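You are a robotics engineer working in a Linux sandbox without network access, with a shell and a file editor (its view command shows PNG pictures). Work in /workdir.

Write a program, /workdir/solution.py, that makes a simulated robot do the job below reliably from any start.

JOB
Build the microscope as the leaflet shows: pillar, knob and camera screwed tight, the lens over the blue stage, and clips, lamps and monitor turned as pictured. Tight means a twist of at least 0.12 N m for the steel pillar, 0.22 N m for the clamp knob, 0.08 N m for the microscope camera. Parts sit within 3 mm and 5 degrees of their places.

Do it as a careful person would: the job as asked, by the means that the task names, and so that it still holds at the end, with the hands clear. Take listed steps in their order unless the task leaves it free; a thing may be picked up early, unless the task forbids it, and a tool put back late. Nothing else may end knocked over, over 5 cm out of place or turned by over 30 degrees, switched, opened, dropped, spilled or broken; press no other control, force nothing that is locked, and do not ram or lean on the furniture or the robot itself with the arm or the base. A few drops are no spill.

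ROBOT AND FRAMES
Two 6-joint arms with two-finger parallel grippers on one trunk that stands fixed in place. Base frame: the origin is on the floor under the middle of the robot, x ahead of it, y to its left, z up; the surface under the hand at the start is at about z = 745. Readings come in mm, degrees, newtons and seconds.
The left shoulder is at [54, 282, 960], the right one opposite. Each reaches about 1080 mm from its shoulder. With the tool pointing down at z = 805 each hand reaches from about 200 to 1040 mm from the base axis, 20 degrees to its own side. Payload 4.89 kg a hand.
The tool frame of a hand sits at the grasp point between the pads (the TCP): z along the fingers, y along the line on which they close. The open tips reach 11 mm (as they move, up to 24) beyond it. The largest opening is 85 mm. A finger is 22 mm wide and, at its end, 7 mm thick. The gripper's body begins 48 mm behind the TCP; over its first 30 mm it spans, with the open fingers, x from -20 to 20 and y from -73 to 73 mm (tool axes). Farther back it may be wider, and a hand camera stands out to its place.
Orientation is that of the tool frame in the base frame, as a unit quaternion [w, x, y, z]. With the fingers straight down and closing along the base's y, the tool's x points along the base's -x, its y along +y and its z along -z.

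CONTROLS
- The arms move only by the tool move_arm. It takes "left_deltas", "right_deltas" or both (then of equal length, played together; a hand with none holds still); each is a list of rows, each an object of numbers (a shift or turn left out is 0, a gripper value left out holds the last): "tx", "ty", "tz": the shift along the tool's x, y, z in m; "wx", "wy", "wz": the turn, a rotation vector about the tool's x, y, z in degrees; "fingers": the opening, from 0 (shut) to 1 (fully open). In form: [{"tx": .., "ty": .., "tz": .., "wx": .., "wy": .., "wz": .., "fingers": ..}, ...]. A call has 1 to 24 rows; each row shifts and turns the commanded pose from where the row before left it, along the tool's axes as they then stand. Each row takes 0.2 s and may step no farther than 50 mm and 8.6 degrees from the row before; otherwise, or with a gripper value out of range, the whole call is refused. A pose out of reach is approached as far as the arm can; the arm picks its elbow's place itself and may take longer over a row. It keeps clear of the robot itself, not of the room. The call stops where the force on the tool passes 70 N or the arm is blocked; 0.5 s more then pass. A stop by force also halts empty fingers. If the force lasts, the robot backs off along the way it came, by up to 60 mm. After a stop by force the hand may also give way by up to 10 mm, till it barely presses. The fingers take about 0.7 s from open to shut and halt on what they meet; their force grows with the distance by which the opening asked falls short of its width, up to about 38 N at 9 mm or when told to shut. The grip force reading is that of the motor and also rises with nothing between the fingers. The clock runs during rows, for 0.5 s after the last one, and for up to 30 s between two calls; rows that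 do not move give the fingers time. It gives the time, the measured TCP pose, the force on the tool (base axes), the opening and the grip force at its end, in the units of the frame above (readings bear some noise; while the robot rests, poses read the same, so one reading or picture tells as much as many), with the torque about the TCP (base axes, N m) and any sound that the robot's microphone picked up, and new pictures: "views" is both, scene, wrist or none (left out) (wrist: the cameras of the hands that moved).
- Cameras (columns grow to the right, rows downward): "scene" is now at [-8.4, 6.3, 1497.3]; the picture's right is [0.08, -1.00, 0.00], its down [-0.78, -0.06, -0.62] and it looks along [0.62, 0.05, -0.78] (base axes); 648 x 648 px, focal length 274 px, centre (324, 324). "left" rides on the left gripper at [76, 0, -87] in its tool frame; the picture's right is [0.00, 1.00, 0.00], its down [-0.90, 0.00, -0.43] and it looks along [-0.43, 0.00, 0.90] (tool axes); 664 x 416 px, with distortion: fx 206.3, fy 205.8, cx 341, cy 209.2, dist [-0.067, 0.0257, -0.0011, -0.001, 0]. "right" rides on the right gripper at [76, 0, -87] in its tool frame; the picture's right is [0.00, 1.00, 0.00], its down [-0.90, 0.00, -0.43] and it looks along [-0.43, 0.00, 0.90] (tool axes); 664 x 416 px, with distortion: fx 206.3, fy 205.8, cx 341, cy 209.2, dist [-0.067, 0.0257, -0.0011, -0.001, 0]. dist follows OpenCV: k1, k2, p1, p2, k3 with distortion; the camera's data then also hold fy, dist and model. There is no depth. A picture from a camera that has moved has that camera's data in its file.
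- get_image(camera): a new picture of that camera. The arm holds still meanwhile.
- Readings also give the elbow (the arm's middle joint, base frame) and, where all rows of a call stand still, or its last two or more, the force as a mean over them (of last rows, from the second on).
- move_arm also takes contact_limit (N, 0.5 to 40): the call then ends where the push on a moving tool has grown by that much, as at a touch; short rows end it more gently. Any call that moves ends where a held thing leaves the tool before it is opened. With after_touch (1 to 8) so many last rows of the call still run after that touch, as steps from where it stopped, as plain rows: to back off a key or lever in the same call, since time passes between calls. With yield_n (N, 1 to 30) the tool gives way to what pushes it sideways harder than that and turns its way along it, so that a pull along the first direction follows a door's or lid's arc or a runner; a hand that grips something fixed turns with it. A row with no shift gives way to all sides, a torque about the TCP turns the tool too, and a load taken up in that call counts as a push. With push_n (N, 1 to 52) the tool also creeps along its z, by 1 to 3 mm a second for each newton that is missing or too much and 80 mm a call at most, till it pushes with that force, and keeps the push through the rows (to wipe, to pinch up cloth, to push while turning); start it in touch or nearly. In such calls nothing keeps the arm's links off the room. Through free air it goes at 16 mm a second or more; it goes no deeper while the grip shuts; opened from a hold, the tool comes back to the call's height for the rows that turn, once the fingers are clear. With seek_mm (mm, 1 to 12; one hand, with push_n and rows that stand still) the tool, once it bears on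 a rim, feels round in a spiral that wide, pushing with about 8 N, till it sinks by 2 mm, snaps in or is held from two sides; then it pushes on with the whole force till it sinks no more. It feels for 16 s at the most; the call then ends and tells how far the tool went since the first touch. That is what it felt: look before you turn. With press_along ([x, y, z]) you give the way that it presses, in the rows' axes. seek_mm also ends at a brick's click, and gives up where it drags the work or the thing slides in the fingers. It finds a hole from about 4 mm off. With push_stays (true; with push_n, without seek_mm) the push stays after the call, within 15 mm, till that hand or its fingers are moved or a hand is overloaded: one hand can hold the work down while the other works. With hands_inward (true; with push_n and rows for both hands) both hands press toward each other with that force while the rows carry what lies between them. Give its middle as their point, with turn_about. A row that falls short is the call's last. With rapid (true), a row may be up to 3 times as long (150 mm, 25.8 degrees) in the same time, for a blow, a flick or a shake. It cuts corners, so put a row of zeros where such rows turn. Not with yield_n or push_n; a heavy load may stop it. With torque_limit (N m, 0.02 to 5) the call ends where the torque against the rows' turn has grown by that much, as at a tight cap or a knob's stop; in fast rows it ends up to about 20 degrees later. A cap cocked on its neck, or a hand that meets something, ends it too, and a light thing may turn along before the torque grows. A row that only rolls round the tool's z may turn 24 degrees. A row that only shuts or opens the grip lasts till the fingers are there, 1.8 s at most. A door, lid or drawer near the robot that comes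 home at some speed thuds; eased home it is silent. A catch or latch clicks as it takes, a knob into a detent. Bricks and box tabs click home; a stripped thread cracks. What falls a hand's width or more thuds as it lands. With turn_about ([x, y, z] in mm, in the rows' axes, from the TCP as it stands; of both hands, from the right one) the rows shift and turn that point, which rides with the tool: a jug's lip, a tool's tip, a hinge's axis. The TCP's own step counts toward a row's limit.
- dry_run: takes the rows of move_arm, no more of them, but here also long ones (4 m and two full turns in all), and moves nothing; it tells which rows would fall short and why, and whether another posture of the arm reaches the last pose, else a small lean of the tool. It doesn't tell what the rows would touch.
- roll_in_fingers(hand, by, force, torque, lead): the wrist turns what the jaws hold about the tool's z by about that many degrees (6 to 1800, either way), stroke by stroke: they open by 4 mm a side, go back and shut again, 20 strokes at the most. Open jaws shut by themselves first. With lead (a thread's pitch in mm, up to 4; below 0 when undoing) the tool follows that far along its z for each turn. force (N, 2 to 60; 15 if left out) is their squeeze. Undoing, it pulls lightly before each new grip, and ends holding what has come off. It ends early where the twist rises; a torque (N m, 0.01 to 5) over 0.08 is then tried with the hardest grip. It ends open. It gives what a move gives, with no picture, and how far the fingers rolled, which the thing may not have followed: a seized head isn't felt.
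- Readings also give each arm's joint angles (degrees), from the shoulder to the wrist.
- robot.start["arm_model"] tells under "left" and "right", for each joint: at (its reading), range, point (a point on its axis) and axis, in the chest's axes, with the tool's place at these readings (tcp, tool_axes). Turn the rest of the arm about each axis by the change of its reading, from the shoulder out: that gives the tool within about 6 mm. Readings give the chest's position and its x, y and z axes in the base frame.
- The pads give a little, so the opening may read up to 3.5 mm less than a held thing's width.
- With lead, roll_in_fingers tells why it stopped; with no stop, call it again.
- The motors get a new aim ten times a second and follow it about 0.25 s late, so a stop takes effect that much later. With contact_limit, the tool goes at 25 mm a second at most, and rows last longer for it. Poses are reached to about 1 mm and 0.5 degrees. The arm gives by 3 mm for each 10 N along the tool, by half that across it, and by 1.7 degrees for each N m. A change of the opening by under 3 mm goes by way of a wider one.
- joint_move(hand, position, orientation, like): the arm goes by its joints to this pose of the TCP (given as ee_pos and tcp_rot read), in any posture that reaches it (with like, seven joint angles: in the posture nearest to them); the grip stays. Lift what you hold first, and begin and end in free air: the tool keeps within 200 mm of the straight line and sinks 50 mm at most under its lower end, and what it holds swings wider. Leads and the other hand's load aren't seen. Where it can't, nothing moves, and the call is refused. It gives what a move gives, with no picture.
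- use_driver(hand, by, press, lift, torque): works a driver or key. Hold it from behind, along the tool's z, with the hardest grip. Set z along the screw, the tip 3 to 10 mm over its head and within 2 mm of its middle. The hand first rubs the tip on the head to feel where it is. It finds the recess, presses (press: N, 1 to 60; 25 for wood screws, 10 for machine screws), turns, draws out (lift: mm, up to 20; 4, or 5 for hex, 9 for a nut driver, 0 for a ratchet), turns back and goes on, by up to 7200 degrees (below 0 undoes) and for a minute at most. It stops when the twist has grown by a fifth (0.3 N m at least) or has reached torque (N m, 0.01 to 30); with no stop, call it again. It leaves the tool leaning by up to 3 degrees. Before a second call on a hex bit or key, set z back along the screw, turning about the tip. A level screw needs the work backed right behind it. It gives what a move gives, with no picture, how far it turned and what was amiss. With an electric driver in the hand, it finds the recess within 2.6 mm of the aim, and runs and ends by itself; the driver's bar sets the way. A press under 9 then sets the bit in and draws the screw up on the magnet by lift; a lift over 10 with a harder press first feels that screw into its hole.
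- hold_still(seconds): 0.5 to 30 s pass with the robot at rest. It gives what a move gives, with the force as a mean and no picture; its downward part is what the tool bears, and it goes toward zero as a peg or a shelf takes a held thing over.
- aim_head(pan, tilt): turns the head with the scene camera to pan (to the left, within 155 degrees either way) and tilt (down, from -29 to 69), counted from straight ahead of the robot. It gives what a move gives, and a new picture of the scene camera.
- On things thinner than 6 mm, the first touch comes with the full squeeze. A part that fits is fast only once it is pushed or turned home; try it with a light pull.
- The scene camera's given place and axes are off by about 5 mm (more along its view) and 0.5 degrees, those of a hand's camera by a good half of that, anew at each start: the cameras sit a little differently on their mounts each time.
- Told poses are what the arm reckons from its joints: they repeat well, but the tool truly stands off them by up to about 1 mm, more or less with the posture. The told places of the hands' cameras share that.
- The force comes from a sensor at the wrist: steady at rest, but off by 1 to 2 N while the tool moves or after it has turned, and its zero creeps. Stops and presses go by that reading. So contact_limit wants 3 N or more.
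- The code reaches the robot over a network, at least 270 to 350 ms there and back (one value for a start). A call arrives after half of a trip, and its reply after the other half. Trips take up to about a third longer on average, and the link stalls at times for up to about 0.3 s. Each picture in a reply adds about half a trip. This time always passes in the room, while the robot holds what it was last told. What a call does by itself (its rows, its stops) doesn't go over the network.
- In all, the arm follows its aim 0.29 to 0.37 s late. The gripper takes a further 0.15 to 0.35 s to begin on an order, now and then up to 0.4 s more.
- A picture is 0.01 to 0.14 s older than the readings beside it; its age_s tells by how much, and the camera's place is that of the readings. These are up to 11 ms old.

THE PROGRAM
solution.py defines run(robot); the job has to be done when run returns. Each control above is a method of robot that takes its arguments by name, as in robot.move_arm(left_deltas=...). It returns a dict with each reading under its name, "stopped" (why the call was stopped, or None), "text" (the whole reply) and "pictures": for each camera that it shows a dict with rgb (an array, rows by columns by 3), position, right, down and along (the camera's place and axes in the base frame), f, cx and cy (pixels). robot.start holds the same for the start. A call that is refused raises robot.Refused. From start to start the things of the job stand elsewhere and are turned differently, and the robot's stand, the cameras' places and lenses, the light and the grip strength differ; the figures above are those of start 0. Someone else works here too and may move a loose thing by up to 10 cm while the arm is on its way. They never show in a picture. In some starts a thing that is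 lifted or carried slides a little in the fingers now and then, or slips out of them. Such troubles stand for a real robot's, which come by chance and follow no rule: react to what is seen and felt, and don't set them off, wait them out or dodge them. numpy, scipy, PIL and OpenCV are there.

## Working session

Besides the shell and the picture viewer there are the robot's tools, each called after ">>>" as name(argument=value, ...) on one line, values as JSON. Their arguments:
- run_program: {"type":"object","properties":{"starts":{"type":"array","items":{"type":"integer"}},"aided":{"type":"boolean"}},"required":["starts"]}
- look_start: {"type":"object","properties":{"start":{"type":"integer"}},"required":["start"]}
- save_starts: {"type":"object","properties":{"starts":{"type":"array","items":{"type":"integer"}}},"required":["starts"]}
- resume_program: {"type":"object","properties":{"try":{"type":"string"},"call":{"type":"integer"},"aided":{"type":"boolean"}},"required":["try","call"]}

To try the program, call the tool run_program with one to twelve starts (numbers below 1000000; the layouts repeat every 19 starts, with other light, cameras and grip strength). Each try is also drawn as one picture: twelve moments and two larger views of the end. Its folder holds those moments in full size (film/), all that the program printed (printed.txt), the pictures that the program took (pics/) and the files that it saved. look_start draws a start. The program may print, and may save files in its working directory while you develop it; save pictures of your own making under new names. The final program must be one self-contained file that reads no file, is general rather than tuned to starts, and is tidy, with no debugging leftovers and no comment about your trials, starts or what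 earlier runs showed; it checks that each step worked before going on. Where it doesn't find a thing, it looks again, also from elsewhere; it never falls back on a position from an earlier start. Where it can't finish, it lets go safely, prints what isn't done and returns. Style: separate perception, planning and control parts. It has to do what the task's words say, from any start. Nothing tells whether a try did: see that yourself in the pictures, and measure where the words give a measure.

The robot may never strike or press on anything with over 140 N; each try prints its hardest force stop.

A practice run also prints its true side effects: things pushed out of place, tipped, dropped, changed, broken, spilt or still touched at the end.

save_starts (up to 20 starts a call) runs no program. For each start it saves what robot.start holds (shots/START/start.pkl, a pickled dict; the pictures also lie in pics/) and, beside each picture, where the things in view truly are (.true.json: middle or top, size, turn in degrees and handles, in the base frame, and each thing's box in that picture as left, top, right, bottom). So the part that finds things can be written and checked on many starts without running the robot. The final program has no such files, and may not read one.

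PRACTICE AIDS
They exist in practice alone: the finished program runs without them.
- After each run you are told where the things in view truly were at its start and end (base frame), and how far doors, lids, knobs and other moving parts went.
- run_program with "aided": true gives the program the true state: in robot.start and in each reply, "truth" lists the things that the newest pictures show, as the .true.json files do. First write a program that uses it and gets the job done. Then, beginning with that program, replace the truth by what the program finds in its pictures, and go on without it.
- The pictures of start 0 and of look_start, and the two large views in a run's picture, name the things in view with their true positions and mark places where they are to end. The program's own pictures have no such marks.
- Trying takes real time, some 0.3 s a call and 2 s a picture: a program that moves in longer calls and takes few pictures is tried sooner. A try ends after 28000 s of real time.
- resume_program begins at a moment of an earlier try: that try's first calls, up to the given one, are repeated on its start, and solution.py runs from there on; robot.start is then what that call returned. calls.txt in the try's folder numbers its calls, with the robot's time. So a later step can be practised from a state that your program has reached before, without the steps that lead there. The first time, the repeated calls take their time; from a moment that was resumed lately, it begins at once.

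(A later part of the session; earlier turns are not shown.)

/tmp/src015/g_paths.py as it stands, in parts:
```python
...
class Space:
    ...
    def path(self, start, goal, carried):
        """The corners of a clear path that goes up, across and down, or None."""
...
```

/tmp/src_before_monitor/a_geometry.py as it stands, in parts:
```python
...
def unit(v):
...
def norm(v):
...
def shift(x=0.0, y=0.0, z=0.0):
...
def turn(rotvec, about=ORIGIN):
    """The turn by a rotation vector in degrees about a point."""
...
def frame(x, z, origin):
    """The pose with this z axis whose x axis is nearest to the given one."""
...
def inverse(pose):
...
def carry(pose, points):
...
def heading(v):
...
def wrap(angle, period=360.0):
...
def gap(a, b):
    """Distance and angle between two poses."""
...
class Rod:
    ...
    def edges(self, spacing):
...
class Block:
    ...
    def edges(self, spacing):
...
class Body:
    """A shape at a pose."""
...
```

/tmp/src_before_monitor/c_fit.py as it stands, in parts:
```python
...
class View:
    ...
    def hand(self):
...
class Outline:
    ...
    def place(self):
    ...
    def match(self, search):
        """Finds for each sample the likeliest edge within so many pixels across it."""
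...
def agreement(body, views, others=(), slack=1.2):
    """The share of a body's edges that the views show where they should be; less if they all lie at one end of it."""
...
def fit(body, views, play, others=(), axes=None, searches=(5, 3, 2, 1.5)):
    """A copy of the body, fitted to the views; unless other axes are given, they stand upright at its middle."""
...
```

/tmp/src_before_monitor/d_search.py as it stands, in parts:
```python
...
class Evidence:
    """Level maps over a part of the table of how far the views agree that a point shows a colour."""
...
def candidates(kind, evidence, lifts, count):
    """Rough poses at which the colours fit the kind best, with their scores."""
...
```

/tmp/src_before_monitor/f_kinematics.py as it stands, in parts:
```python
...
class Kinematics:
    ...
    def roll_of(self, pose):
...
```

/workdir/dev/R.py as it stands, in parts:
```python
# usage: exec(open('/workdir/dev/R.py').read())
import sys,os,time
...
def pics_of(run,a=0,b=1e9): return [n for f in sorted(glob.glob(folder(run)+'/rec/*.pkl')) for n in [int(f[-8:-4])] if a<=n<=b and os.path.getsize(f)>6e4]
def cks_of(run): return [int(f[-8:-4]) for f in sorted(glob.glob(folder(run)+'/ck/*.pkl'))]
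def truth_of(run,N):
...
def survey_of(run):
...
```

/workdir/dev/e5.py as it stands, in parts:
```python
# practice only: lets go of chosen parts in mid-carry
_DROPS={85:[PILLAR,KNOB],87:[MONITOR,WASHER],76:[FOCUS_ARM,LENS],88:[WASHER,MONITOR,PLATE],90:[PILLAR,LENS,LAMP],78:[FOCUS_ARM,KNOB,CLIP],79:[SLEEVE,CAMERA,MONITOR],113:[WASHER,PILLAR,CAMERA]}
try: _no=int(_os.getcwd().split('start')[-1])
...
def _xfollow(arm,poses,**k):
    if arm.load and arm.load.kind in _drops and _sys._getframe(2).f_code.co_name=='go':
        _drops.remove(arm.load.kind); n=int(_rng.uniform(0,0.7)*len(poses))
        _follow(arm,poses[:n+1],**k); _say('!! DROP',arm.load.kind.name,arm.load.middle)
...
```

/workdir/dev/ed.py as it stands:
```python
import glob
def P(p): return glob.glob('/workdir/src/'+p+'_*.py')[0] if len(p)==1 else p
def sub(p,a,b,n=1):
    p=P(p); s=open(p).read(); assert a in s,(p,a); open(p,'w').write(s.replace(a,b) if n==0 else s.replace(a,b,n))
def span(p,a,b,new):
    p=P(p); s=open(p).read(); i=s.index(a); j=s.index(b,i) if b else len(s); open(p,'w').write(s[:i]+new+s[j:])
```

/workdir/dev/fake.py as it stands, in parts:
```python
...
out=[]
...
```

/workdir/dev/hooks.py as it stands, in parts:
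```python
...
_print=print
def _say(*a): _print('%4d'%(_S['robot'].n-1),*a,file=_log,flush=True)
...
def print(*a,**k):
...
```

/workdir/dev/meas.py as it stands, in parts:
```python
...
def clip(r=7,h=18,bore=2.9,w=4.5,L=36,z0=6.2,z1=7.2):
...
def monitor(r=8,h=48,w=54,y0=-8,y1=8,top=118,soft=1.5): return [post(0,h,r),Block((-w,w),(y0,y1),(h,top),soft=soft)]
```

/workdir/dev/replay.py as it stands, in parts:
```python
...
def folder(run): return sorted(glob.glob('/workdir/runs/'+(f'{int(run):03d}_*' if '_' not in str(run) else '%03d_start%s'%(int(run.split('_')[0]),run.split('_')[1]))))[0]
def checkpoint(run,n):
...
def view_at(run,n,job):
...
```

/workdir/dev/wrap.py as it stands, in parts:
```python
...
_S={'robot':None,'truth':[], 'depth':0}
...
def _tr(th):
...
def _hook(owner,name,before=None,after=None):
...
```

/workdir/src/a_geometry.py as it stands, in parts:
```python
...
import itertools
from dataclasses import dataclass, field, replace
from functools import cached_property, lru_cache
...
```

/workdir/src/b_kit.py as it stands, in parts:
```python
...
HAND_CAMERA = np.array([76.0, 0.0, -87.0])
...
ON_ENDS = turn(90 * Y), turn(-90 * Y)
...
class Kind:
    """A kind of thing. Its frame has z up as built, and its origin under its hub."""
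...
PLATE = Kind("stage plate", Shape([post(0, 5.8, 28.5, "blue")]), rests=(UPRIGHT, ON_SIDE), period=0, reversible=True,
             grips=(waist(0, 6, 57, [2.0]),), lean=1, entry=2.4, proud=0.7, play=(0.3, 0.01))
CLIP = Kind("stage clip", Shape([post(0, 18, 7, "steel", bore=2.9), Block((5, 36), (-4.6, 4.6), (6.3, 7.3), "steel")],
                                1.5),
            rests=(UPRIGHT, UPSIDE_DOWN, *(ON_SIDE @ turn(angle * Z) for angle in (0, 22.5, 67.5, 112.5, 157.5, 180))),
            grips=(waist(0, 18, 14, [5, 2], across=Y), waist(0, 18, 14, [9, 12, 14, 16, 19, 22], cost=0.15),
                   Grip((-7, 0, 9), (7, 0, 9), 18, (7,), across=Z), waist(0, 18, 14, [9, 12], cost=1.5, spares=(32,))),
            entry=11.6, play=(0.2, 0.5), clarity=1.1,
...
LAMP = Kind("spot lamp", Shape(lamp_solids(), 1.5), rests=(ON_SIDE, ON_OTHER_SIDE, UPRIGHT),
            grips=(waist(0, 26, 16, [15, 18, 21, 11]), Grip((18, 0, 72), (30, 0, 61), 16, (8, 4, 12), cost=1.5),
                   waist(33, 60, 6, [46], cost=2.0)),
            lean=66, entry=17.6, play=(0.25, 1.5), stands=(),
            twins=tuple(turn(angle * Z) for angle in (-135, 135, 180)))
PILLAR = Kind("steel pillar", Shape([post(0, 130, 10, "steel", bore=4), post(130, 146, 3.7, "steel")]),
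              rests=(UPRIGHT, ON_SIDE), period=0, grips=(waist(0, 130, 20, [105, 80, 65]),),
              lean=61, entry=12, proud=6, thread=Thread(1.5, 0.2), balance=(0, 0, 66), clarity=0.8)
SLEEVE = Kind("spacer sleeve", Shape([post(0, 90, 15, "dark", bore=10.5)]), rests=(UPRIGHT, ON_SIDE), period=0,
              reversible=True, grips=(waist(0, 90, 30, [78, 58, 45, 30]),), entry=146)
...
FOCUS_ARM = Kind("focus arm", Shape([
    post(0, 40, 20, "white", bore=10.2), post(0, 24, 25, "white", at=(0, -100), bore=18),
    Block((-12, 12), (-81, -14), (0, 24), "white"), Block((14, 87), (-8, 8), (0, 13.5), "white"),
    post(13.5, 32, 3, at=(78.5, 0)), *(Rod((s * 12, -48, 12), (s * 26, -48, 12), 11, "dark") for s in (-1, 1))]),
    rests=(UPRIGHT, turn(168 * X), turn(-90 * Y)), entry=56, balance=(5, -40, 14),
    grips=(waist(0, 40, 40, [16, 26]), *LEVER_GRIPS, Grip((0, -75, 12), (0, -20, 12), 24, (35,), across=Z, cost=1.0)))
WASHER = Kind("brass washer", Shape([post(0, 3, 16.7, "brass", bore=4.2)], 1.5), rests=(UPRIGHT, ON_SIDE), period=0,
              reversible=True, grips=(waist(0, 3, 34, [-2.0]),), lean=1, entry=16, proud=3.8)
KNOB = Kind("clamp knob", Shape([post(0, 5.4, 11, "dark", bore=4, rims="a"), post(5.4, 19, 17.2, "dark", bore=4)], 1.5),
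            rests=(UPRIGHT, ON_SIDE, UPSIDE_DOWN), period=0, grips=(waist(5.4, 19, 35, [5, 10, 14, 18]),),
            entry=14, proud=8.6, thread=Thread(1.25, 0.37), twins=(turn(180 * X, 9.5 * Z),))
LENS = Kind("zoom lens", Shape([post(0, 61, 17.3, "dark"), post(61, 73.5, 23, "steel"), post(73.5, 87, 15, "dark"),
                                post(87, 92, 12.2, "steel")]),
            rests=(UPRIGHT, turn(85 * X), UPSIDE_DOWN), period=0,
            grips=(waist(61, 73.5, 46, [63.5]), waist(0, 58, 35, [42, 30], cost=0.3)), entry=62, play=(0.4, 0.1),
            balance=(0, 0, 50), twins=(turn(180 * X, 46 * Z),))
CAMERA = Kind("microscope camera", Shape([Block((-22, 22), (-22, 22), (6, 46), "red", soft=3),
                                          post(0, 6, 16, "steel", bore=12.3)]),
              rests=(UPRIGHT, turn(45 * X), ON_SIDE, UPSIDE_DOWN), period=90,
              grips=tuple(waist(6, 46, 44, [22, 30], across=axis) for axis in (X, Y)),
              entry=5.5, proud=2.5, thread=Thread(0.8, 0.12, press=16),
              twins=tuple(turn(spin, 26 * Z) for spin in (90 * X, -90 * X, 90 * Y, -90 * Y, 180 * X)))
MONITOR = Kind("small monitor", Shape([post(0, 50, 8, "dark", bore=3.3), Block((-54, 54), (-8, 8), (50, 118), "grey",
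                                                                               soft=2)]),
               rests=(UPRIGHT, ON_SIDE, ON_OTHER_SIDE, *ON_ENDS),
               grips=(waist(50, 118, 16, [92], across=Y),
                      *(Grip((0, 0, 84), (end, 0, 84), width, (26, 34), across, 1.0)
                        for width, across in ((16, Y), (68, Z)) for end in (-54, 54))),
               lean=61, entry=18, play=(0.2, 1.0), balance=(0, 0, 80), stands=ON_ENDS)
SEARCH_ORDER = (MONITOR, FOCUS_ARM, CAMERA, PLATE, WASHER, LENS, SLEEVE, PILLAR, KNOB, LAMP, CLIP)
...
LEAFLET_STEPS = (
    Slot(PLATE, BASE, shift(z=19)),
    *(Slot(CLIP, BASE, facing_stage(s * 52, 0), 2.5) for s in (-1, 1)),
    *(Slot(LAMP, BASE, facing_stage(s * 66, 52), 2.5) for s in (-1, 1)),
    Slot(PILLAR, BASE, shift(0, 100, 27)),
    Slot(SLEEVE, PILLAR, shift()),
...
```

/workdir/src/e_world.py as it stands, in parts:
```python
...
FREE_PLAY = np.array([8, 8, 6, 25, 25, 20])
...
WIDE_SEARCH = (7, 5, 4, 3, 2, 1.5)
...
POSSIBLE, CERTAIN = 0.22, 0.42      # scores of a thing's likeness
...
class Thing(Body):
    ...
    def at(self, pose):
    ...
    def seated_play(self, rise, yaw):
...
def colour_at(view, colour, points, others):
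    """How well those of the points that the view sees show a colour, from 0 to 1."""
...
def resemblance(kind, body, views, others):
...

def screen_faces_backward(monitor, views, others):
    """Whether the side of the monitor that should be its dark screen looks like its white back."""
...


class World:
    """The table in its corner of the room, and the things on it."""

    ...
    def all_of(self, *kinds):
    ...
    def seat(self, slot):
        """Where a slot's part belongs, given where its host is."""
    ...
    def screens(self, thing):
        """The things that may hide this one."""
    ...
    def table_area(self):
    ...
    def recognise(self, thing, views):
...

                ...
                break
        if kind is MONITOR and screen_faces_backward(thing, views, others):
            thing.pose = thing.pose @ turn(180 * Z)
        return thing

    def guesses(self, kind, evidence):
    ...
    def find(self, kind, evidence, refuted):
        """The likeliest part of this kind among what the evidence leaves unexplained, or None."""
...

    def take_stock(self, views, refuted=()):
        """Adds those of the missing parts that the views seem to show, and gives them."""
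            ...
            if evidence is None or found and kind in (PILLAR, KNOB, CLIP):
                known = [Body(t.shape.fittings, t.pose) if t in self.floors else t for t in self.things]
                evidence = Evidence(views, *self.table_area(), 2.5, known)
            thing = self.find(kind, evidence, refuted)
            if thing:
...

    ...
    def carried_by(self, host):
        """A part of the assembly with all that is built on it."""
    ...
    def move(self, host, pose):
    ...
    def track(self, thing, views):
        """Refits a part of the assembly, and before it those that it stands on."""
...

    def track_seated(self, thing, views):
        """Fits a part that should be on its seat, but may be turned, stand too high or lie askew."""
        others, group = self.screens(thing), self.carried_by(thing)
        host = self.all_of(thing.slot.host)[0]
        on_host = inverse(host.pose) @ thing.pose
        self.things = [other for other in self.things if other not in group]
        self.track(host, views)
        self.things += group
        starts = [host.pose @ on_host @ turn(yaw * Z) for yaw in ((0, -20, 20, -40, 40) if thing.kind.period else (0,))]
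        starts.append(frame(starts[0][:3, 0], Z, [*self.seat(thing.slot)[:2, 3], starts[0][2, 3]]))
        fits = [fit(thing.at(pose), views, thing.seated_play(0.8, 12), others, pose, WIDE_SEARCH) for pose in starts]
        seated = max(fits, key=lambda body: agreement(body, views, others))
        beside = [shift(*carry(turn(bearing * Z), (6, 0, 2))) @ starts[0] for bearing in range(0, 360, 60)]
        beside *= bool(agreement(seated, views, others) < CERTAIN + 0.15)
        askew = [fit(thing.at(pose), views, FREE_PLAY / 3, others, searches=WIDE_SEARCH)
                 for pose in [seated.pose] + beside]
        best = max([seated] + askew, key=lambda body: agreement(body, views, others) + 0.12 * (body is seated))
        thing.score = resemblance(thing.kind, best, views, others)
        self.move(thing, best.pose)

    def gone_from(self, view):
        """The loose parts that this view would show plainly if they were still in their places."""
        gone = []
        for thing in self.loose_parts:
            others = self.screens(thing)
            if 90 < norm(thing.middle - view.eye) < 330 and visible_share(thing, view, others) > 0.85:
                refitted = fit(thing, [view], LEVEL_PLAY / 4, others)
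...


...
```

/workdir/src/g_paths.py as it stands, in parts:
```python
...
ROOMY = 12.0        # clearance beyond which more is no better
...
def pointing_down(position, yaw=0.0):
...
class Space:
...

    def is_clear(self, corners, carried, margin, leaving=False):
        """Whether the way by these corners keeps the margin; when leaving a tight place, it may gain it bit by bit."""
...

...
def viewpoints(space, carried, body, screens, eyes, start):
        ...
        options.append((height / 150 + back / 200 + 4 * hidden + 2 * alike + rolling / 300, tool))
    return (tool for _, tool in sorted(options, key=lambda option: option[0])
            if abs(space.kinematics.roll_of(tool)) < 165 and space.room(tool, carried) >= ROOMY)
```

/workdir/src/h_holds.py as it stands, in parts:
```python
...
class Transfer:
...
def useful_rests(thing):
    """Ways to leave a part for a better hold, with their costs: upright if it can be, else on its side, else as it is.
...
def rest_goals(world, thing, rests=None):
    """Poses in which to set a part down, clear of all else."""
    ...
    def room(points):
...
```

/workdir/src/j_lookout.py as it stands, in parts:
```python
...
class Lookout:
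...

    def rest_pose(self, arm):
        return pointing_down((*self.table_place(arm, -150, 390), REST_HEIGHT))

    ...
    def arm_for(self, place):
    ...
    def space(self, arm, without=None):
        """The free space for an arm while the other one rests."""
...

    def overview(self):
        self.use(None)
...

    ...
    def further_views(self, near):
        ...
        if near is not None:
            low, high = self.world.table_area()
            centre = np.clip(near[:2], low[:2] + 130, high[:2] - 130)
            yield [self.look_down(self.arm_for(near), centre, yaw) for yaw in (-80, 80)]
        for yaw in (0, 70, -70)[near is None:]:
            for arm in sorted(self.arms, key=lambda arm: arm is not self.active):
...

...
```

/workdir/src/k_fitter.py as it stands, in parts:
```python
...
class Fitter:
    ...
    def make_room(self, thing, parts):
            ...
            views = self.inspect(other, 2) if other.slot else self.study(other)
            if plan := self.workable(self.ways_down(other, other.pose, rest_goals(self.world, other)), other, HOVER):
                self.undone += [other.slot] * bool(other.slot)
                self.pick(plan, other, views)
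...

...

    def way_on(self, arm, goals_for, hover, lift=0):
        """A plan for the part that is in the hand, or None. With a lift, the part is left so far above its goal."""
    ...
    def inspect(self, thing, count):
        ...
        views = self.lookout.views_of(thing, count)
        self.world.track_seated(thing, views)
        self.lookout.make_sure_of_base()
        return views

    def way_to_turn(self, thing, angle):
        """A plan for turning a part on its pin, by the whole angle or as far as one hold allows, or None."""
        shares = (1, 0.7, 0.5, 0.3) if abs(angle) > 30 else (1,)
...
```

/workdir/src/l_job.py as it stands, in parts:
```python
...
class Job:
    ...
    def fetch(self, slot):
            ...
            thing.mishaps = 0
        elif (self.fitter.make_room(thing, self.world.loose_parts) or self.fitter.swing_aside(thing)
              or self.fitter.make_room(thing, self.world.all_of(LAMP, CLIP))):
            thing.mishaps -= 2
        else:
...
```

```bash
cd /workdir && awk '$1>=125 && $1<=630' runs/036_start205/trace.txt | grep "stock\|examine\|confirm\|!!" | sed 's/stage clip //; s/; missing.*//' | cut -c1-100 | head -75
```

```text
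 129 examine  sc0.55 tilt0 err[-0.4 -0.4 -0.2] truetilt0 dyaw0.2
 135 confirm  sc0.57 tilt0 err[-0.3 -0.5 -0.1] truetilt0 dyaw-0.0 [ 0.1 -0. 0. 0. 0. -0.2]
 144 !! Mishap: the slipped out of the fingers.
 153 stock  sc0.42 tilt90 err[-0.5  0.8  1. ] truetilt90
 160 examine  sc0.29 tilt90 err[-0.5 -0.4  0.9] truetilt90
 160 stock  sc0.22 tilt90 err[-0.5 -0.3  0.8] truetilt90
 167 examine  sc0.27 tilt90 err[-0.4 -0.1  1. ] truetilt90
 167 stock missing ['stage clip']
 180 stock  sc0.23 tilt0 err[-216.6 -135.7  -19. ] truetilt0 dyaw172.6
 189 examine  sc0.15 tilt0 err[-215.7 -136.3  -18.9] truetilt0 dyaw173.2
 189 stock  sc0.27 tilt0 err[-220.1 -360.4  -19.1] truetilt0 dyaw174.6
 196 examine  sc0.18 tilt0 err[-216.1 -360.   -18.9] truetilt0 dyaw172.8
 196 stock missing ['stage clip']
 208 stock missing ['stage clip']
 221 stock missing ['stage clip']
 235 stock missing ['stage clip']
 248 stock  sc0.23 tilt90 err[-0.3  0.1  1.1] truetilt90
 255 examine  sc0.33 tilt90 err[-0.1  0.7  1. ] truetilt90
 262 examine  sc0.30 tilt90 err[-0.5  0.1  0.8] truetilt90
 274 confirm  sc0.51 tilt90 err[-0.3  0.   0.9] truetilt90 [ 0.2 -0. 0. 0. 0. 0. ]
 295 examine  sc0.35 tilt90 err[-0.  -1.   1.1] truetilt90
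 305 confirm  sc0.46 tilt90 err[ 2.2 -2.2  1.1] truetilt90 [ 3.1 -1.2 -0. -0. 0. 2.8]
 327 examine  sc0.47 tilt0 err[-0.2 -0.7 -0.4] truetilt0 dyaw0.3
 333 confirm  sc0.61 tilt0 err[-0.2 -0.5 -0.5] truetilt0 dyaw0.3 [ 0. 0.1 -0.1 -0. 0. -0.1]
 342 !! Mishap: the slipped out of the fingers.
 352 stock  sc0.37 tilt102 err[2.4 1.9 6.4] truetilt90
 359 examine  sc0.29 tilt90 err[-0.5 -1.5  0.9] truetilt90
 359 stock missing ['stage clip']
 372 stock missing ['stage clip']
 386 stock missing ['stage clip']
 398 stock missing ['stage clip']
 413 stock missing ['stage clip']
 426 stock  sc0.22 tilt0 err[-173.7 -220.1    3. ] truetilt90
 433 examine  sc0.18 tilt90 err[-174.8 -219.1    1. ] truetilt90
 433 stock missing ['stage clip']
 447 stock missing ['stage clip']
 456 examine  sc0.36 tilt90 err[-0.2  0.8  9. ] truetilt90
 456 !! Mishap: there is no way to take the stage clip.
 464 examine  sc0.34 tilt90 err[-0.3 -1.4  0.9] truetilt90
 464 !! Mishap: there is no way to take the stage clip.
 472 examine  sc0.33 tilt90 err[-0.  -1.5  0.9] truetilt90
 472 !! Mishap: there is no way to take the stage clip.
 480 stock  sc0.22 tilt103 err[-13.8 -11.6  21.1] truetilt90
 487 examine  sc0.11 tilt90 err[-13.2  -9.2  14.4] truetilt90
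 487 stock missing ['stage clip']
 500 stock missing ['stage clip']
 514 stock missing ['stage clip']
 526 stock missing ['stage clip']
 541 stock missing ['stage clip']
 554 stock  sc0.22 tilt0 err[ -9.9 -13.2   2.7] truetilt90
 561 examine  sc0.19 tilt24 err[ -7.  -11.9   3.7] truetilt90
 561 stock missing ['stage clip']
 576 stock  sc0.24 tilt0 err[-173.6 -228.5    2.9] truetilt90
 585 examine  sc0.24 tilt180 err[-172.4 -230.     2.6] truetilt90
 585 stock missing ['stage clip']
 592 examine  sc0.32 tilt90 err[-0.3 -1.4  1. ] truetilt90
 606 confirm  sc0.36 tilt90 err[ 0.4 -0.8  0.7] truetilt90 [ 0.6 0.6 -0.2 0. -0. -0.3]
 608 !! Mishap: the fingers met something on their way round the stage clip.
 616 examine  sc0.39 tilt88 err[1.3 0.8 0.5] truetilt90
 624 confirm  sc0.37 tilt88 err[1.4 0.7 0.5] truetilt90 [-0. -0.1 0. -0. -0. -0.3]
```

```bash
cd /workdir && cat > /tmp/st.py <<'EOF'
import re,glob,numpy as np,collections
D=collections.defaultdict(list)
for f in glob.glob('/workdir/runs/0*/trace.txt'):
    if int(f.split('/')[-2][:3])<17: continue
    for l in open(f):
        m=re.match(r'\s*(\d+) (examine|seated|confirm|stock)\s+(.+?) sc([\d.]+) tilt(\d+) err\[(.+?)\] truetilt(\d+)',l)
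        if m:
            e=np.linalg.norm([float(x) for x in m[6].split()][:2]); k=m[3]+(' lying' if m[3]=='stage clip' and 45<int(m[5])<135 else '')
            D[m[2],k,'true' if e<5 else 'false'].append(float(m[4]))
for key in sorted({k[:2] for k in D}):
    if key[0] in('confirm','stock') and 'monitor' not in key[1]: continue
    t,f=np.sort(D[key+('true',)]),np.sort(D[key+('false',)])
    print(*key,len(t),t[:6],np.percentile(t,[10,50]).round(2) if len(t) else '','| false',len(f),f[-6:])
EOF
python3 /tmp/st.py
```

```text
confirm small monitor 54 [0.61 0.62 0.62 0.62 0.66 0.67] [0.67 0.75] | false 8 [0.2  0.22 0.22 0.26 0.27 0.29]
examine brass washer 107 [0.54 0.54 0.55 0.59 0.59 0.59] [0.69 0.75] | false 0 []
examine clamp knob 48 [0.51 0.6  0.61 0.61 0.62 0.63] [0.63 0.7 ] | false 1 [0.04]
examine focus arm 45 [0.46 0.49 0.5  0.56 0.58 0.59] [0.58 0.64] | false 1 [0.13]
examine microscope camera 52 [0.43 0.48 0.49 0.49 0.5  0.51] [0.51 0.58] | false 1 [0.07]
examine small monitor 57 [0.19 0.24 0.3  0.48 0.57 0.58] [0.6 0.7] | false 40 [0.41 0.43 0.43 0.44 0.45 0.47]
examine spacer sleeve 49 [0.41 0.42 0.47 0.5  0.52 0.53] [0.53 0.6 ] | false 0 []
examine spot lamp 133 [0.43 0.44 0.44 0.44 0.45 0.45] [0.48 0.52] | false 6 [0.06 0.09 0.1  0.17 0.21 0.25]
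examine stage clip 99 [0.41 0.42 0.43 0.43 0.45 0.45] [0.47 0.62] | false 25 [0.28 0.28 0.28 0.28 0.28 0.31]
examine stage clip lying 53 [0.   0.22 0.23 0.24 0.25 0.26] [0.26 0.32] | false 15 [0.22 0.24 0.25 0.26 0.27 0.27]
examine stage plate 73 [0.47 0.48 0.49 0.5  0.5  0.5 ] [0.57 0.72] | false 1 [0.14]
examine steel pillar 42 [0.31 0.45 0.48 0.5  0.5  0.51] [0.5  0.55] | false 0 []
examine zoom lens 48 [0.43 0.44 0.44 0.44 0.45 0.45] [0.45 0.5 ] | false 0 []
seated brass washer 46 [0.59 0.59 0.59 0.61 0.61 0.62] [0.62 0.68] | false 0 []
seated clamp knob 70 [0.55 0.55 0.55 0.56 0.56 0.57] [0.58 0.63] | false 0 []
seated focus arm 233 [0.39 0.39 0.4  0.4  0.41 0.41] [0.43 0.52] | false 0 []
seated microscope camera 85 [0.43 0.45 0.47 0.47 0.47 0.48] [0.49 0.52] | false 0 []
seated small monitor 102 [0.35 0.4  0.41 0.41 0.41 0.41] [0.45 0.59] | false 0 []
seated spacer sleeve 38 [0.56 0.57 0.58 0.59 0.6  0.6 ] [0.6  0.66] | false 0 []
seated spot lamp 343 [0.22 0.36 0.51 0.52 0.52 0.52] [0.58 0.65] | false 5 [0.27 0.29 0.3  0.32 0.35]
seated stage clip 325 [0.25 0.26 0.3  0.3  0.3  0.32] [0.39 0.52] | false 2 [0.08 0.08]
seated stage plate 39 [0.54 0.58 0.62 0.63 0.63 0.63] [0.63 0.69] | false 1 [0.3]
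seated steel pillar 77 [0.37 0.38 0.4  0.4  0.4  0.41] [0.43 0.51] | false 0 []
seated zoom lens 34 [0.32 0.34 0.34 0.35 0.35 0.35] [0.35 0.38] | false 0 []
stock small monitor 7 [0.31 0.38 0.4  0.43 0.47 0.51] [0.35 0.43] | false 20 [0.37 0.4  0.41 0.46 0.46 0.47]
```

```bash
cd /workdir && export OMP_NUM_THREADS=1 && cat > /tmp/ed4.py <<'EOF'
import sys; sys.path.insert(0,'/workdir/dev')
from ed import *
sub('b','''lean=61, entry=18, play=(0.2, 1.0), balance=(0, 0, 80), stands=ON_ENDS)''',
'''lean=61, entry=18, play=(0.2, 1.0), balance=(0, 0, 80), stands=ON_ENDS, clarity=1.25,
               twins=(shift(20), shift(-20), *(turn(angle * Y, 84 * Z) for angle in (90, 180, 270))))''')
sub('e','''    def take_stock(self, views, refuted=()):''','''    def evidence(self, views, low, high):
        """What the views show in this area apart from the things that are known."""
        known = [Body(thing.shape.fittings, thing.pose) if thing in self.floors else thing for thing in self.things]
        return Evidence(views, low, high, 2.5, known)

    def take_stock(self, views, refuted=()):''')
sub('e','''                known = [Body(t.shape.fittings, t.pose) if t in self.floors else t for t in self.things]
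                evidence = Evidence(views, *self.table_area(), 2.5, known)
''','''                evidence = self.evidence(views, *self.table_area())
''')
span('e','''    def track_seated(self, thing, views):''','''    def gone_from(self''','''    def track_seated(self, thing, views):
        """Fits a part that should be on its seat, but may be turned, stand too high, or lie askew or beside it."""
        others, group = self.screens(thing), self.carried_by(thing)
        host = self.all_of(thing.slot.host)[0]
        on_host = inverse(host.pose) @ thing.pose
        self.things = [other for other in self.things if other not in group]
        self.track(host, views)
        nearby = self.evidence(views, thing.middle - 80, thing.middle + 80)
        self.things += group
        starts = [host.pose @ on_host @ turn(yaw * Z) for yaw in ((0, -20, 20, -40, 40) if thing.kind.period else (0,))]
        starts.append(frame(starts[0][:3, 0], Z, [*self.seat(thing.slot)[:2, 3], starts[0][2, 3]]))
        fits = [fit(thing.at(pose), views, thing.seated_play(0.8, 12), others, pose, WIDE_SEARCH) for pose in starts]
        seated = max(fits, key=lambda body: agreement(body, views, others))
        beside = []
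        if agreement(seated, views, others) < CERTAIN + 0.15:
            beside += [shift(*carry(turn(bearing * Z), (6, 0, 2))) @ starts[0] for bearing in range(0, 360, 60)]
            beside += [] if thing.proven else [pose for _, pose in candidates(thing.kind, nearby, (19, 23), 3)]
        askew = [fit(thing.at(pose), views, FREE_PLAY / 3, others, searches=WIDE_SEARCH)
                 for pose in [seated.pose] + beside]
        askew = [body for body in askew if all(gap(body.pose, other.pose)[0] > 20
                                               for other in others if other.kind is thing.kind)]
        best = max([seated] + askew, key=lambda body: agreement(body, views, others) + 0.12 * (body is seated))
        thing.score = resemblance(thing.kind, best, views, others)
        self.move(thing, best.pose)

''')
sub('k','''            if plan := self.workable(self.ways_down(other, other.pose, rest_goals(self.world, other)), other, HOVER):
''','''            goals = rest_goals(self.world, other, useful_rests(other) + [(2.5, other.pose)])
            if plan := self.workable(self.ways_down(other, other.pose, goals), other, HOVER):
''')
sub('k','''    def way_on(self, arm, goals_for, hover, lift=0):''','''    def lay_bare(self, thing):
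        """Moves one thing out of the way to a part, and tells whether there was one. What is built comes last."""
        return self.make_room(thing, self.world.loose_parts) or thing.score > CERTAIN and (
            self.swing_aside(thing) or self.make_room(thing, self.world.all_of(LAMP, CLIP)))

    def way_on(self, arm, goals_for, hover, lift=0):''')
sub('l','''        elif (self.fitter.make_room(thing, self.world.loose_parts) or self.fitter.swing_aside(thing)
              or self.fitter.make_room(thing, self.world.all_of(LAMP, CLIP))):
''','''        elif self.fitter.lay_bare(thing):
''')
sub('j','''    def overview(self):''','''    def views_of_faces(self, monitor):
        """Views of both faces of the upright monitor, from so far aside that its screen doesn't act as a mirror."""
        arm, yaw = self.arm_for(monitor.middle), wrap(heading(monitor.pose[:3, 0]), 180)
        return [self.look_down(arm, self.over_table(carry(monitor.pose, side * 170 * Y)), yaw) for side in (-1, 1)]

    def overview(self):''')
sub('j','''    def rest_pose(self, arm):''','''    def over_table(self, place):
        """The nearest place that is well within the table's edges."""
        low, high = self.world.table_area()
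        return np.clip(place[:2], low[:2] + 130, high[:2] - 130)

    def rest_pose(self, arm):''')
sub('j','''            low, high = self.world.table_area()
            centre = np.clip(near[:2], low[:2] + 130, high[:2] - 130)
            yield [self.look_down(self.arm_for(near), centre, yaw) for yaw in (-80, 80)]
''','''            yield [self.look_down(self.arm_for(near), self.over_table(near), yaw) for yaw in (-80, 80)]
''')
sub('k','''        self.world.track_seated(thing, views)
        self.lookout.make_sure_of_base()
        return views
''','''        self.world.track_seated(thing, views)
        self.lookout.make_sure_of_base()
        if thing.kind is MONITOR and not thing.proven:
            self.world.tell_faces(thing, self.lookout.views_of_faces(thing))
        return views
''')
sub('e','''        if kind is MONITOR and screen_faces_backward(thing, views, others):
            thing.pose = thing.pose @ turn(180 * Z)
        return thing
''','''        if kind is MONITOR:
            self.tell_faces(thing, views)
        return thing

    def tell_faces(self, monitor, views):
        """Turns the monitor's pose round if the face that should be its dark screen looks like its white back."""
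        vote, others = 0.0, self.screens(monitor)
        for view in views:
            side = unit(view.eye - monitor.middle) @ monitor.pose[:3, 1]
            face = [(x, 8.5 * np.sign(side), z) for x in range(-40, 41, 10) for z in (72, 84, 96)]
            vote += side * abs(side) * (colour_at(view, "white", carry(monitor.pose, face), others) - 0.2).sum()
        monitor.pose = monitor.pose @ turn(180 * (vote < 0) * Z)
''')
span('e','''def screen_faces_backward(''','''class World:''','')
EOF
python3 /tmp/ed4.py; cat > /tmp/t6.py <<'EOF'
exec(open('/workdir/dev/R.py').read())
run='36_144'; job=checkpoint(run,83); W=job.world; th=W.all_of(PLATE)[0]; th.proven=False
N=pics_of(run,75,83); _S['robot'].truth=truth_of(run,N); W.track_seated(th,[view_at(run,n,job) for n in N])
run='36_207'; N=pics_of(run,788,1010); _say=lambda *a:0
for pair in (N[:2],N[:4],pics_of(run,824,831),pics_of(run,832,838),pics_of(run,847,854),pics_of(run,855,861),pics_of(run,960,967),pics_of(run,976,982)):
    job=checkpoint(run,810); W=job.world; W.things=[t for t in W.things if t.kind is not MONITOR]; _S['robot'].truth=truth_of(run,N[:3]); t0=time.time()
    V=[view_at(run,n,job) for n in pair]; _print(pair,[_tr(t) for t in W.take_stock(V)],'%.0fs'%(time.time()-t0),flush=True)
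EOF
cd /tmp/w; timeout 560 python3 /tmp/t6.py
```

```text
[793, 797] [' small monitor sc0.32 tilt6 err[ -7.1  31.  -52.9] truetilt10 dyaw-0.1'] 18s
[793, 797, 800, 804] [' small monitor sc0.35 tilt11 err[-40.   85.1 -11. ] truetilt10 dyaw-59.6'] 23s
[827, 831] [' small monitor sc0.41 tilt13 err[ 8.6  2.8 -7.1] truetilt10 dyaw1.9'] 25s
[834, 838] [' small monitor sc0.29 tilt180 err[ 33.9 -23.5 172.5] truetilt10 dyaw-150.7'] 12s
[850, 854] [' small monitor sc0.27 tilt90 err[-91.2 -48.7 -52.3] truetilt10 dyaw-60.1'] 18s
[857, 861] [' small monitor sc0.23 tilt4 err[-26.3  59.7  -0.7] truetilt10 dyaw-91.7'] 14s
[963, 967] [' small monitor sc0.32 tilt101 err[-51.2  90.8  -0. ] truetilt10 dyaw119.3'] 17s
[978, 982] [' small monitor sc0.24 tilt80 err[-37.6 -49.5 -50.6] truetilt10 dyaw-59.6'] 9s
```

```bash
cd /tmp/w && export OMP_NUM_THREADS=1 && cat > /tmp/t6.py <<'EOF'
exec(open('/workdir/dev/R.py').read())
run='36_144'; job=checkpoint(run,83); W=job.world; th=W.all_of(PLATE)[0]; th.proven=False
N=pics_of(run,75,83); _S['robot'].truth=truth_of(run,N); t0=time.time(); W.track_seated(th,[view_at(run,n,job) for n in N]); _print(_tr(th),time.time()-t0)
import re
for run in ('36_205','36_141'):
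  for l in open(folder(run)+'/trace.txt'):
    m=re.match(r'\s*(\d+) seated\s+(.+?) sc([\d.]+)',l)
    if m and float(m[3])<0.5 and int(m[1]) in cks_of(run):
        n=int(m[1]); job=checkpoint(run,n); W=job.world; N=pics_of(run,n-14,n)[-2:]; V=[view_at(run,k,job) for k in N]
        th=min([t for t in W.assembly if t.kind.name==m[2]],key=lambda t:abs(t.score-float(m[3]))); th.proven=False; p=th.pose; t0=time.time()
        W.track_seated(th,V); _print(run,n,m[2],m[3],'%.2f'%th.score,np.round(gap(p,th.pose),1),'%.1fs'%(time.time()-t0))
EOF
cat > /tmp/t7.py <<'EOF'
exec(open('/workdir/dev/trap.py').read())
World.tell_faces=lambda *a:0
job=checkpoint('36_203',712); slot=LEAFLET_STEPS[8]
for k in range(12):
    try:
        if job.advance(slot): break
    except Mishap as e: out.append('!')
_print(k,' '.join(out),[s.kind.name for s in LEAFLET_STEPS if job.fault(s)])
EOF
echo "World.tell_faces=lambda *a:0" >> /workdir/dev/fake.py
(timeout 500 python3 /tmp/t6.py > /tmp/o1.txt 2>&1 & timeout 500 python3 /tmp/t7.py > /tmp/o2.txt 2>&1; wait); cat /tmp/o1.txt /tmp/o2.txt | cut -c1-250 | tail -32; cat /workdir/dev/t_plan2.py
```

```text
 stage plate sc0.71 tilt4 err[-2.1  0.3  0.2] truetilt0 0.8626821041107178
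36_205 702 stage clip 0.49 0.49 [0.1 0. ] 1.3s
36_205 1058 stage clip 0.49 0.51 [0.2 0.3] 0.7s
36_205 1354 zoom lens 0.32 0.32 [0.1 0. ] 1.9s
36_205 1558 focus arm 0.43 0.44 [0.2 0.1] 3.5s
36_205 1605 stage clip 0.30 0.33 [0.4 0.1] 1.9s
36_205 1612 stage clip 0.39 0.35 [0.4 0.7] 2.1s
36_205 1636 focus arm 0.44 0.44 [0.1 0. ] 3.3s
36_205 1649 stage clip 0.30 0.30 [0.4 0.1] 1.4s
36_205 1702 focus arm 0.42 0.42 [0.1 0. ] 2.7s
36_205 1715 stage clip 0.35 0.35 [0.3 0.1] 1.6s
36_205 1764 stage clip 0.25 0.26 [0.3 0.2] 1.5s
36_205 1836 focus arm 0.43 0.43 [0.1 0. ] 2.2s
36_141 816 zoom lens 0.35 0.35 [0.5 0. ] 1.7s
36_141 898 microscope camera 0.47 0.50 [0.3 0.1] 1.2s
36_141 1036 focus arm 0.49 0.49 [0.1 0. ] 3.1s
4 ROOM ROOM r15/0.5 DOWN3 - r0/0.8 r25/3.7 DOWN0 r0/0.8 r15/0.4 T-110 r0/0.1 ['clamp knob', 'zoom lens', 'microscope camera', 'small monitor']
exec(open('/workdir/dev/R.py').read()); exec(open('/workdir/dev/fake.py').read())
for run in ARGS:
    job=checkpoint(run,cks_of(run)[1]); out.clear(); t0=time.time()
    try:
        for slot in work_order():
            if not job.world.built_in(slot): out.append('|'+slot.kind.name.split()[-1][:3])
            assert any(job.advance(slot) for _ in range(8))
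    except (Mishap,AssertionError) as e: out.append('BAD '+str(e))
    _print(run,[o for o in out if o[:3] in ("BAD","DOW") or o[0]=="T"] if "BAD" not in out[-1] else out[-12:],"%.0fs"%(time.time()-t0),flush=True)
```

```bash
cd /workdir && export OMP_NUM_THREADS=1 && grep -n "screen_faces" dev/*.py | cut -c1-120; cat >> dev/hooks.py <<'EOF'
def _votes(w,m,views):
    o=[]
    for v in views:
        if not hasattr(v,'rgb'): return
        side=unit(v.eye-m.middle)@m.pose[:3,1]; c=colour_at(v,'white',carry(m.pose,[(x,8.5*np.sign(side),z) for x in range(-40,41,10) for z in (72,84,96)]),w.screens(m))
        o.append('side %.2f n%d white %.2f'%(side,len(c),c.mean() if len(c) else -1))
    if _sys._getframe(2).f_code.co_name=='inspect': _say('FACES',o)
_hook(World,'tell_faces',_votes)
EOF
python3 - <<'EOF'
import sys; sys.path.insert(0,'/workdir/dev')
from ed import *
sub('/workdir/dev/e5.py','_DROPS={','_DROPS={210:[PLATE,MONITOR],211:[FOCUS_ARM,CAMERA],212:[PILLAR,KNOB],213:[LAMP,LENS],214:[SLEEVE,MONITOR],215:[CLIP,WASHER],216:[KNOB,CAMERA],217:[FOCUS_ARM,MONITOR],')
sub('/workdir/dev/e5.py','_rng.uniform(0,0.7)','_rng.uniform(0.15,0.95)')
EOF
cat > /tmp/t8.py <<'EOF'
exec(open('/workdir/dev/R.py').read()); exec(open('/workdir/dev/fake.py').read())
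import glob
seen=set()
for f in sorted(glob.glob('/workdir/runs/02[3-6]_*/ck')+glob.glob('/workdir/runs/036_*/ck')):
    a,b=f.split('/')[-2].split('_start'); run='%d_%s'%(int(a),b)
    if int(b)%19 in seen: continue
    try: job=checkpoint(run,cks_of(run)[-1])
    except Exception: continue
    m=job.world.all_of(MONITOR)
    if not m or not m[0].slot: continue
    seen.add(int(b)%19); m=m[0]
    try: _print(run,[round(float(unit(v.eye-m.middle)@m.pose[:3,1]),2) for v in job.lookout.views_of_faces(m)],end='; ')
    except Mishap as e: _print(run,e)
_print(len(seen))
EOF
cd /tmp/w; (timeout 400 python3 /tmp/t8.py > /tmp/o1.txt 2>&1 & timeout 400 python3 /workdir/dev/t_plan2.py 25_116 26_124 > /tmp/o2.txt 2>&1; wait); tail -5 /tmp/o1.txt /tmp/o2.txt; cd /workdir; python3 build.py && python3 dev/lint.py; python3 build.py --dev dev/e5.py dev/e6.py
```

```text
2698 lines
unused run
2844 lines
tail: option used in invalid context -- 5
```

```bash
cat /tmp/o1.txt /tmp/o2.txt | tail -n 12
```

```text
23_113 there is no clear path
23_76 [-0.61, -0.05]; 23_78 there is no clear path
23_85 [-0.61, 0.62]; 23_87 [-0.61, 0.62]; 23_88 [-0.6, 0.61]; 23_90 [-0.61, 0.62]; 24_79 there is no clear path
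25_115 [-0.6, 0.62]; 25_118 [-0.61, 0.62]; 25_119 [-0.52, 0.62]; 25_120 [-0.62, -0.05]; 25_122 [-0.41, 0.61]; 26_121 [-0.61, 0.62]; 26_124 [-0.61, 0.62]; 26_127 [-0.61, 0.02]; 26_129 there is no clear path
36_206 [-0.6, 0.42]; 36_207 [-0.6, 0.61]; 19
25_116 ['DOWN90'] 19s
26_124 ['DOWN90', 'T60'] 28s
```

```bash
cd /workdir && export OMP_NUM_THREADS=1 && sed -n 1,22p src/a_*.py && cat > /tmp/ed5.py <<'EOF'
import sys; sys.path.insert(0,'/workdir/dev')
from ed import *
span('j','''    def views_of_faces(self''','''    def overview(self''','''    def views_of_faces(self, monitor):
        """Views of those faces of the upright monitor before which there is room for the hand."""
        arm, views = self.arm_for(monitor.middle), []
        for normal in (-monitor.pose[:3, 1], monitor.pose[:3, 1]):
            with suppress(Mishap):
                self.go(arm, facing_viewpoints(self.space(arm), arm.carried, carry(monitor.pose, SCREEN), normal))
                views.append(self.look(arm))
        return views

''')
span('g','''    return (tool for _, tool in sorted(options''',None,'''    return (tool for _, tool in sorted(options, key=lambda option: option[0]) if space.is_roomy(tool, carried))


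def facing_viewpoints(space, carried, face, normal):
    """Poses of the tool for a look at an upright face, square enough to it that glass doesn't act as a mirror."""
    tools = (pointing_down(face + distance * (normal + Z) + HAND_CAMERA[2] * Z, heading(normal) + yaw)
             for distance in (130, 100, 170) for yaw in (-90, 90))
    return (tool for tool in tools if space.is_roomy(tool, carried))
''')
sub('g','''    def is_clear(self, corners''','''    def is_roomy(self, tool, carried):
        return abs(self.kinematics.roll_of(tool)) < 165 and self.room(tool, carried) >= ROOMY

    def is_clear(self, corners''')
sub('b','MONITOR = Kind(','SCREEN = 84 * Z     # the middle of the monitor\'s panel\nMONITOR = Kind(')
sub('b','turn(angle * Y, 84 * Z)','turn(angle * Y, SCREEN)')
sub('e','''    def tell_faces(self, monitor, views):
        """Turns the monitor's pose round if the face that should be its dark screen looks like its white back."""
        vote, others = 0.0, self.screens(monitor)
''','''    def tell_faces(self, monitor, views):
        """Turns the monitor's pose round if the face that should be its dark screen looks like its white back.

        Of a built-in one this has been told before, so that takes more than a back that looks dark in the shade.
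        """
        vote, others = 3.0 * bool(monitor.slot), self.screens(monitor)
''')
sub('e','''face = [(x, 8.5 * np.sign(side), z) for x in range(-40, 41, 10) for z in (72, 84, 96)]''','''face = SCREEN + [(x, 8.5 * np.sign(side), z) for x in range(-40, 41, 10) for z in (-12, 0, 12)]''')
sub('a','from dataclasses','from contextlib import suppress\nfrom dataclasses')
EOF
python3 /tmp/ed5.py; cd /tmp/w; (timeout 400 python3 /tmp/t8.py > /tmp/o1.txt 2>&1 & timeout 400 python3 /workdir/dev/t_plan2.py 25_116 26_124 > /tmp/o2.txt 2>&1; wait); cat /tmp/o1.txt /tmp/o2.txt | tail -n 12
cat > /tmp/t9.py <<'EOF'
exec(open('/workdir/dev/R.py').read())
for run in ('36_141','36_204','36_206'):
    job,V,T=survey_of(run) if 0 else (None,)*3
    n=cks_of(run)[1]; job=checkpoint(run,n); N=pics_of(run,1,n)[1:15]; V=[view_at(run,k,job) for k in N]; _S['robot'].truth=truth_of(run,N)
    W=job.world; W.things=[t for t in W.things if not t.kind.grips]; t0=time.time()
    _print(run,_tr(W.find(MONITOR,W.evidence(V,*W.table_area()),[])),'%.0fs'%(time.time()-t0))
EOF
python3 /tmp/t9.py; cd /workdir; python3 build.py && python3 dev/lint.py; python3 build.py --dev dev/e5.py dev/e6.py
```

```text
"""Builds the board microscope of the leaflet with two arms.

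Parts of the file: geometry and shapes, perception, planning, control, and the job itself.
Lengths are in mm, angles in degrees, poses are 4 x 4 matrices.
"""
import heapq
import itertools
from dataclasses import dataclass, field, replace
from functools import cached_property, lru_cache

import cv2
import numpy as np
from scipy.spatial import cKDTree
from scipy.spatial.transform import Rotation

# ======================================================================================
# Geometry
# ======================================================================================

X, Y, Z = np.eye(3)
ORIGIN = np.zeros(3)

23_113 [-0.6, 0.56]; 23_76 [-0.6, 0.6]; 23_78 [-0.6, 0.6]; 23_85 [-0.6, 0.6]; 23_87 [-0.6, 0.6]; 23_88 [-0.6, 0.6]; 23_90 [-0.6, 0.6]; 24_79 [-0.6, 0.6]; 25_115 [-0.6, 0.6]; 25_118 [-0.6, 0.6]; 25_119 [-0.6, 0.6]; 25_120 [-0.6, 0.6]; 25_122 [-0.6, 0.6]; 26_121 [-0.6, 0.6]; 26_124 [-0.6, 0.6]; 26_127 [-0.6, 0.6]; 26_129 [-0.6, 0.6]; 36_206 [-0.6, 0.6]; 36_207 [-0.6, 0.6]; 19
25_116 ['DOWN90'] 24s
26_124 ['DOWN90', 'T60'] 25s
36_141  small monitor sc0.46 tilt0 err[-0.  -1.1  0. ] truetilt0 dyaw-0.1 24s
36_204  small monitor sc0.44 tilt0 err[-0.3  0.7  0. ] truetilt0 dyaw0.1 22s
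36_206  small monitor sc0.52 tilt0 err[ 0.2 -0.5 -0. ] truetilt0 dyaw-0.1 1s
2716 lines
unused run
2862 lines
```

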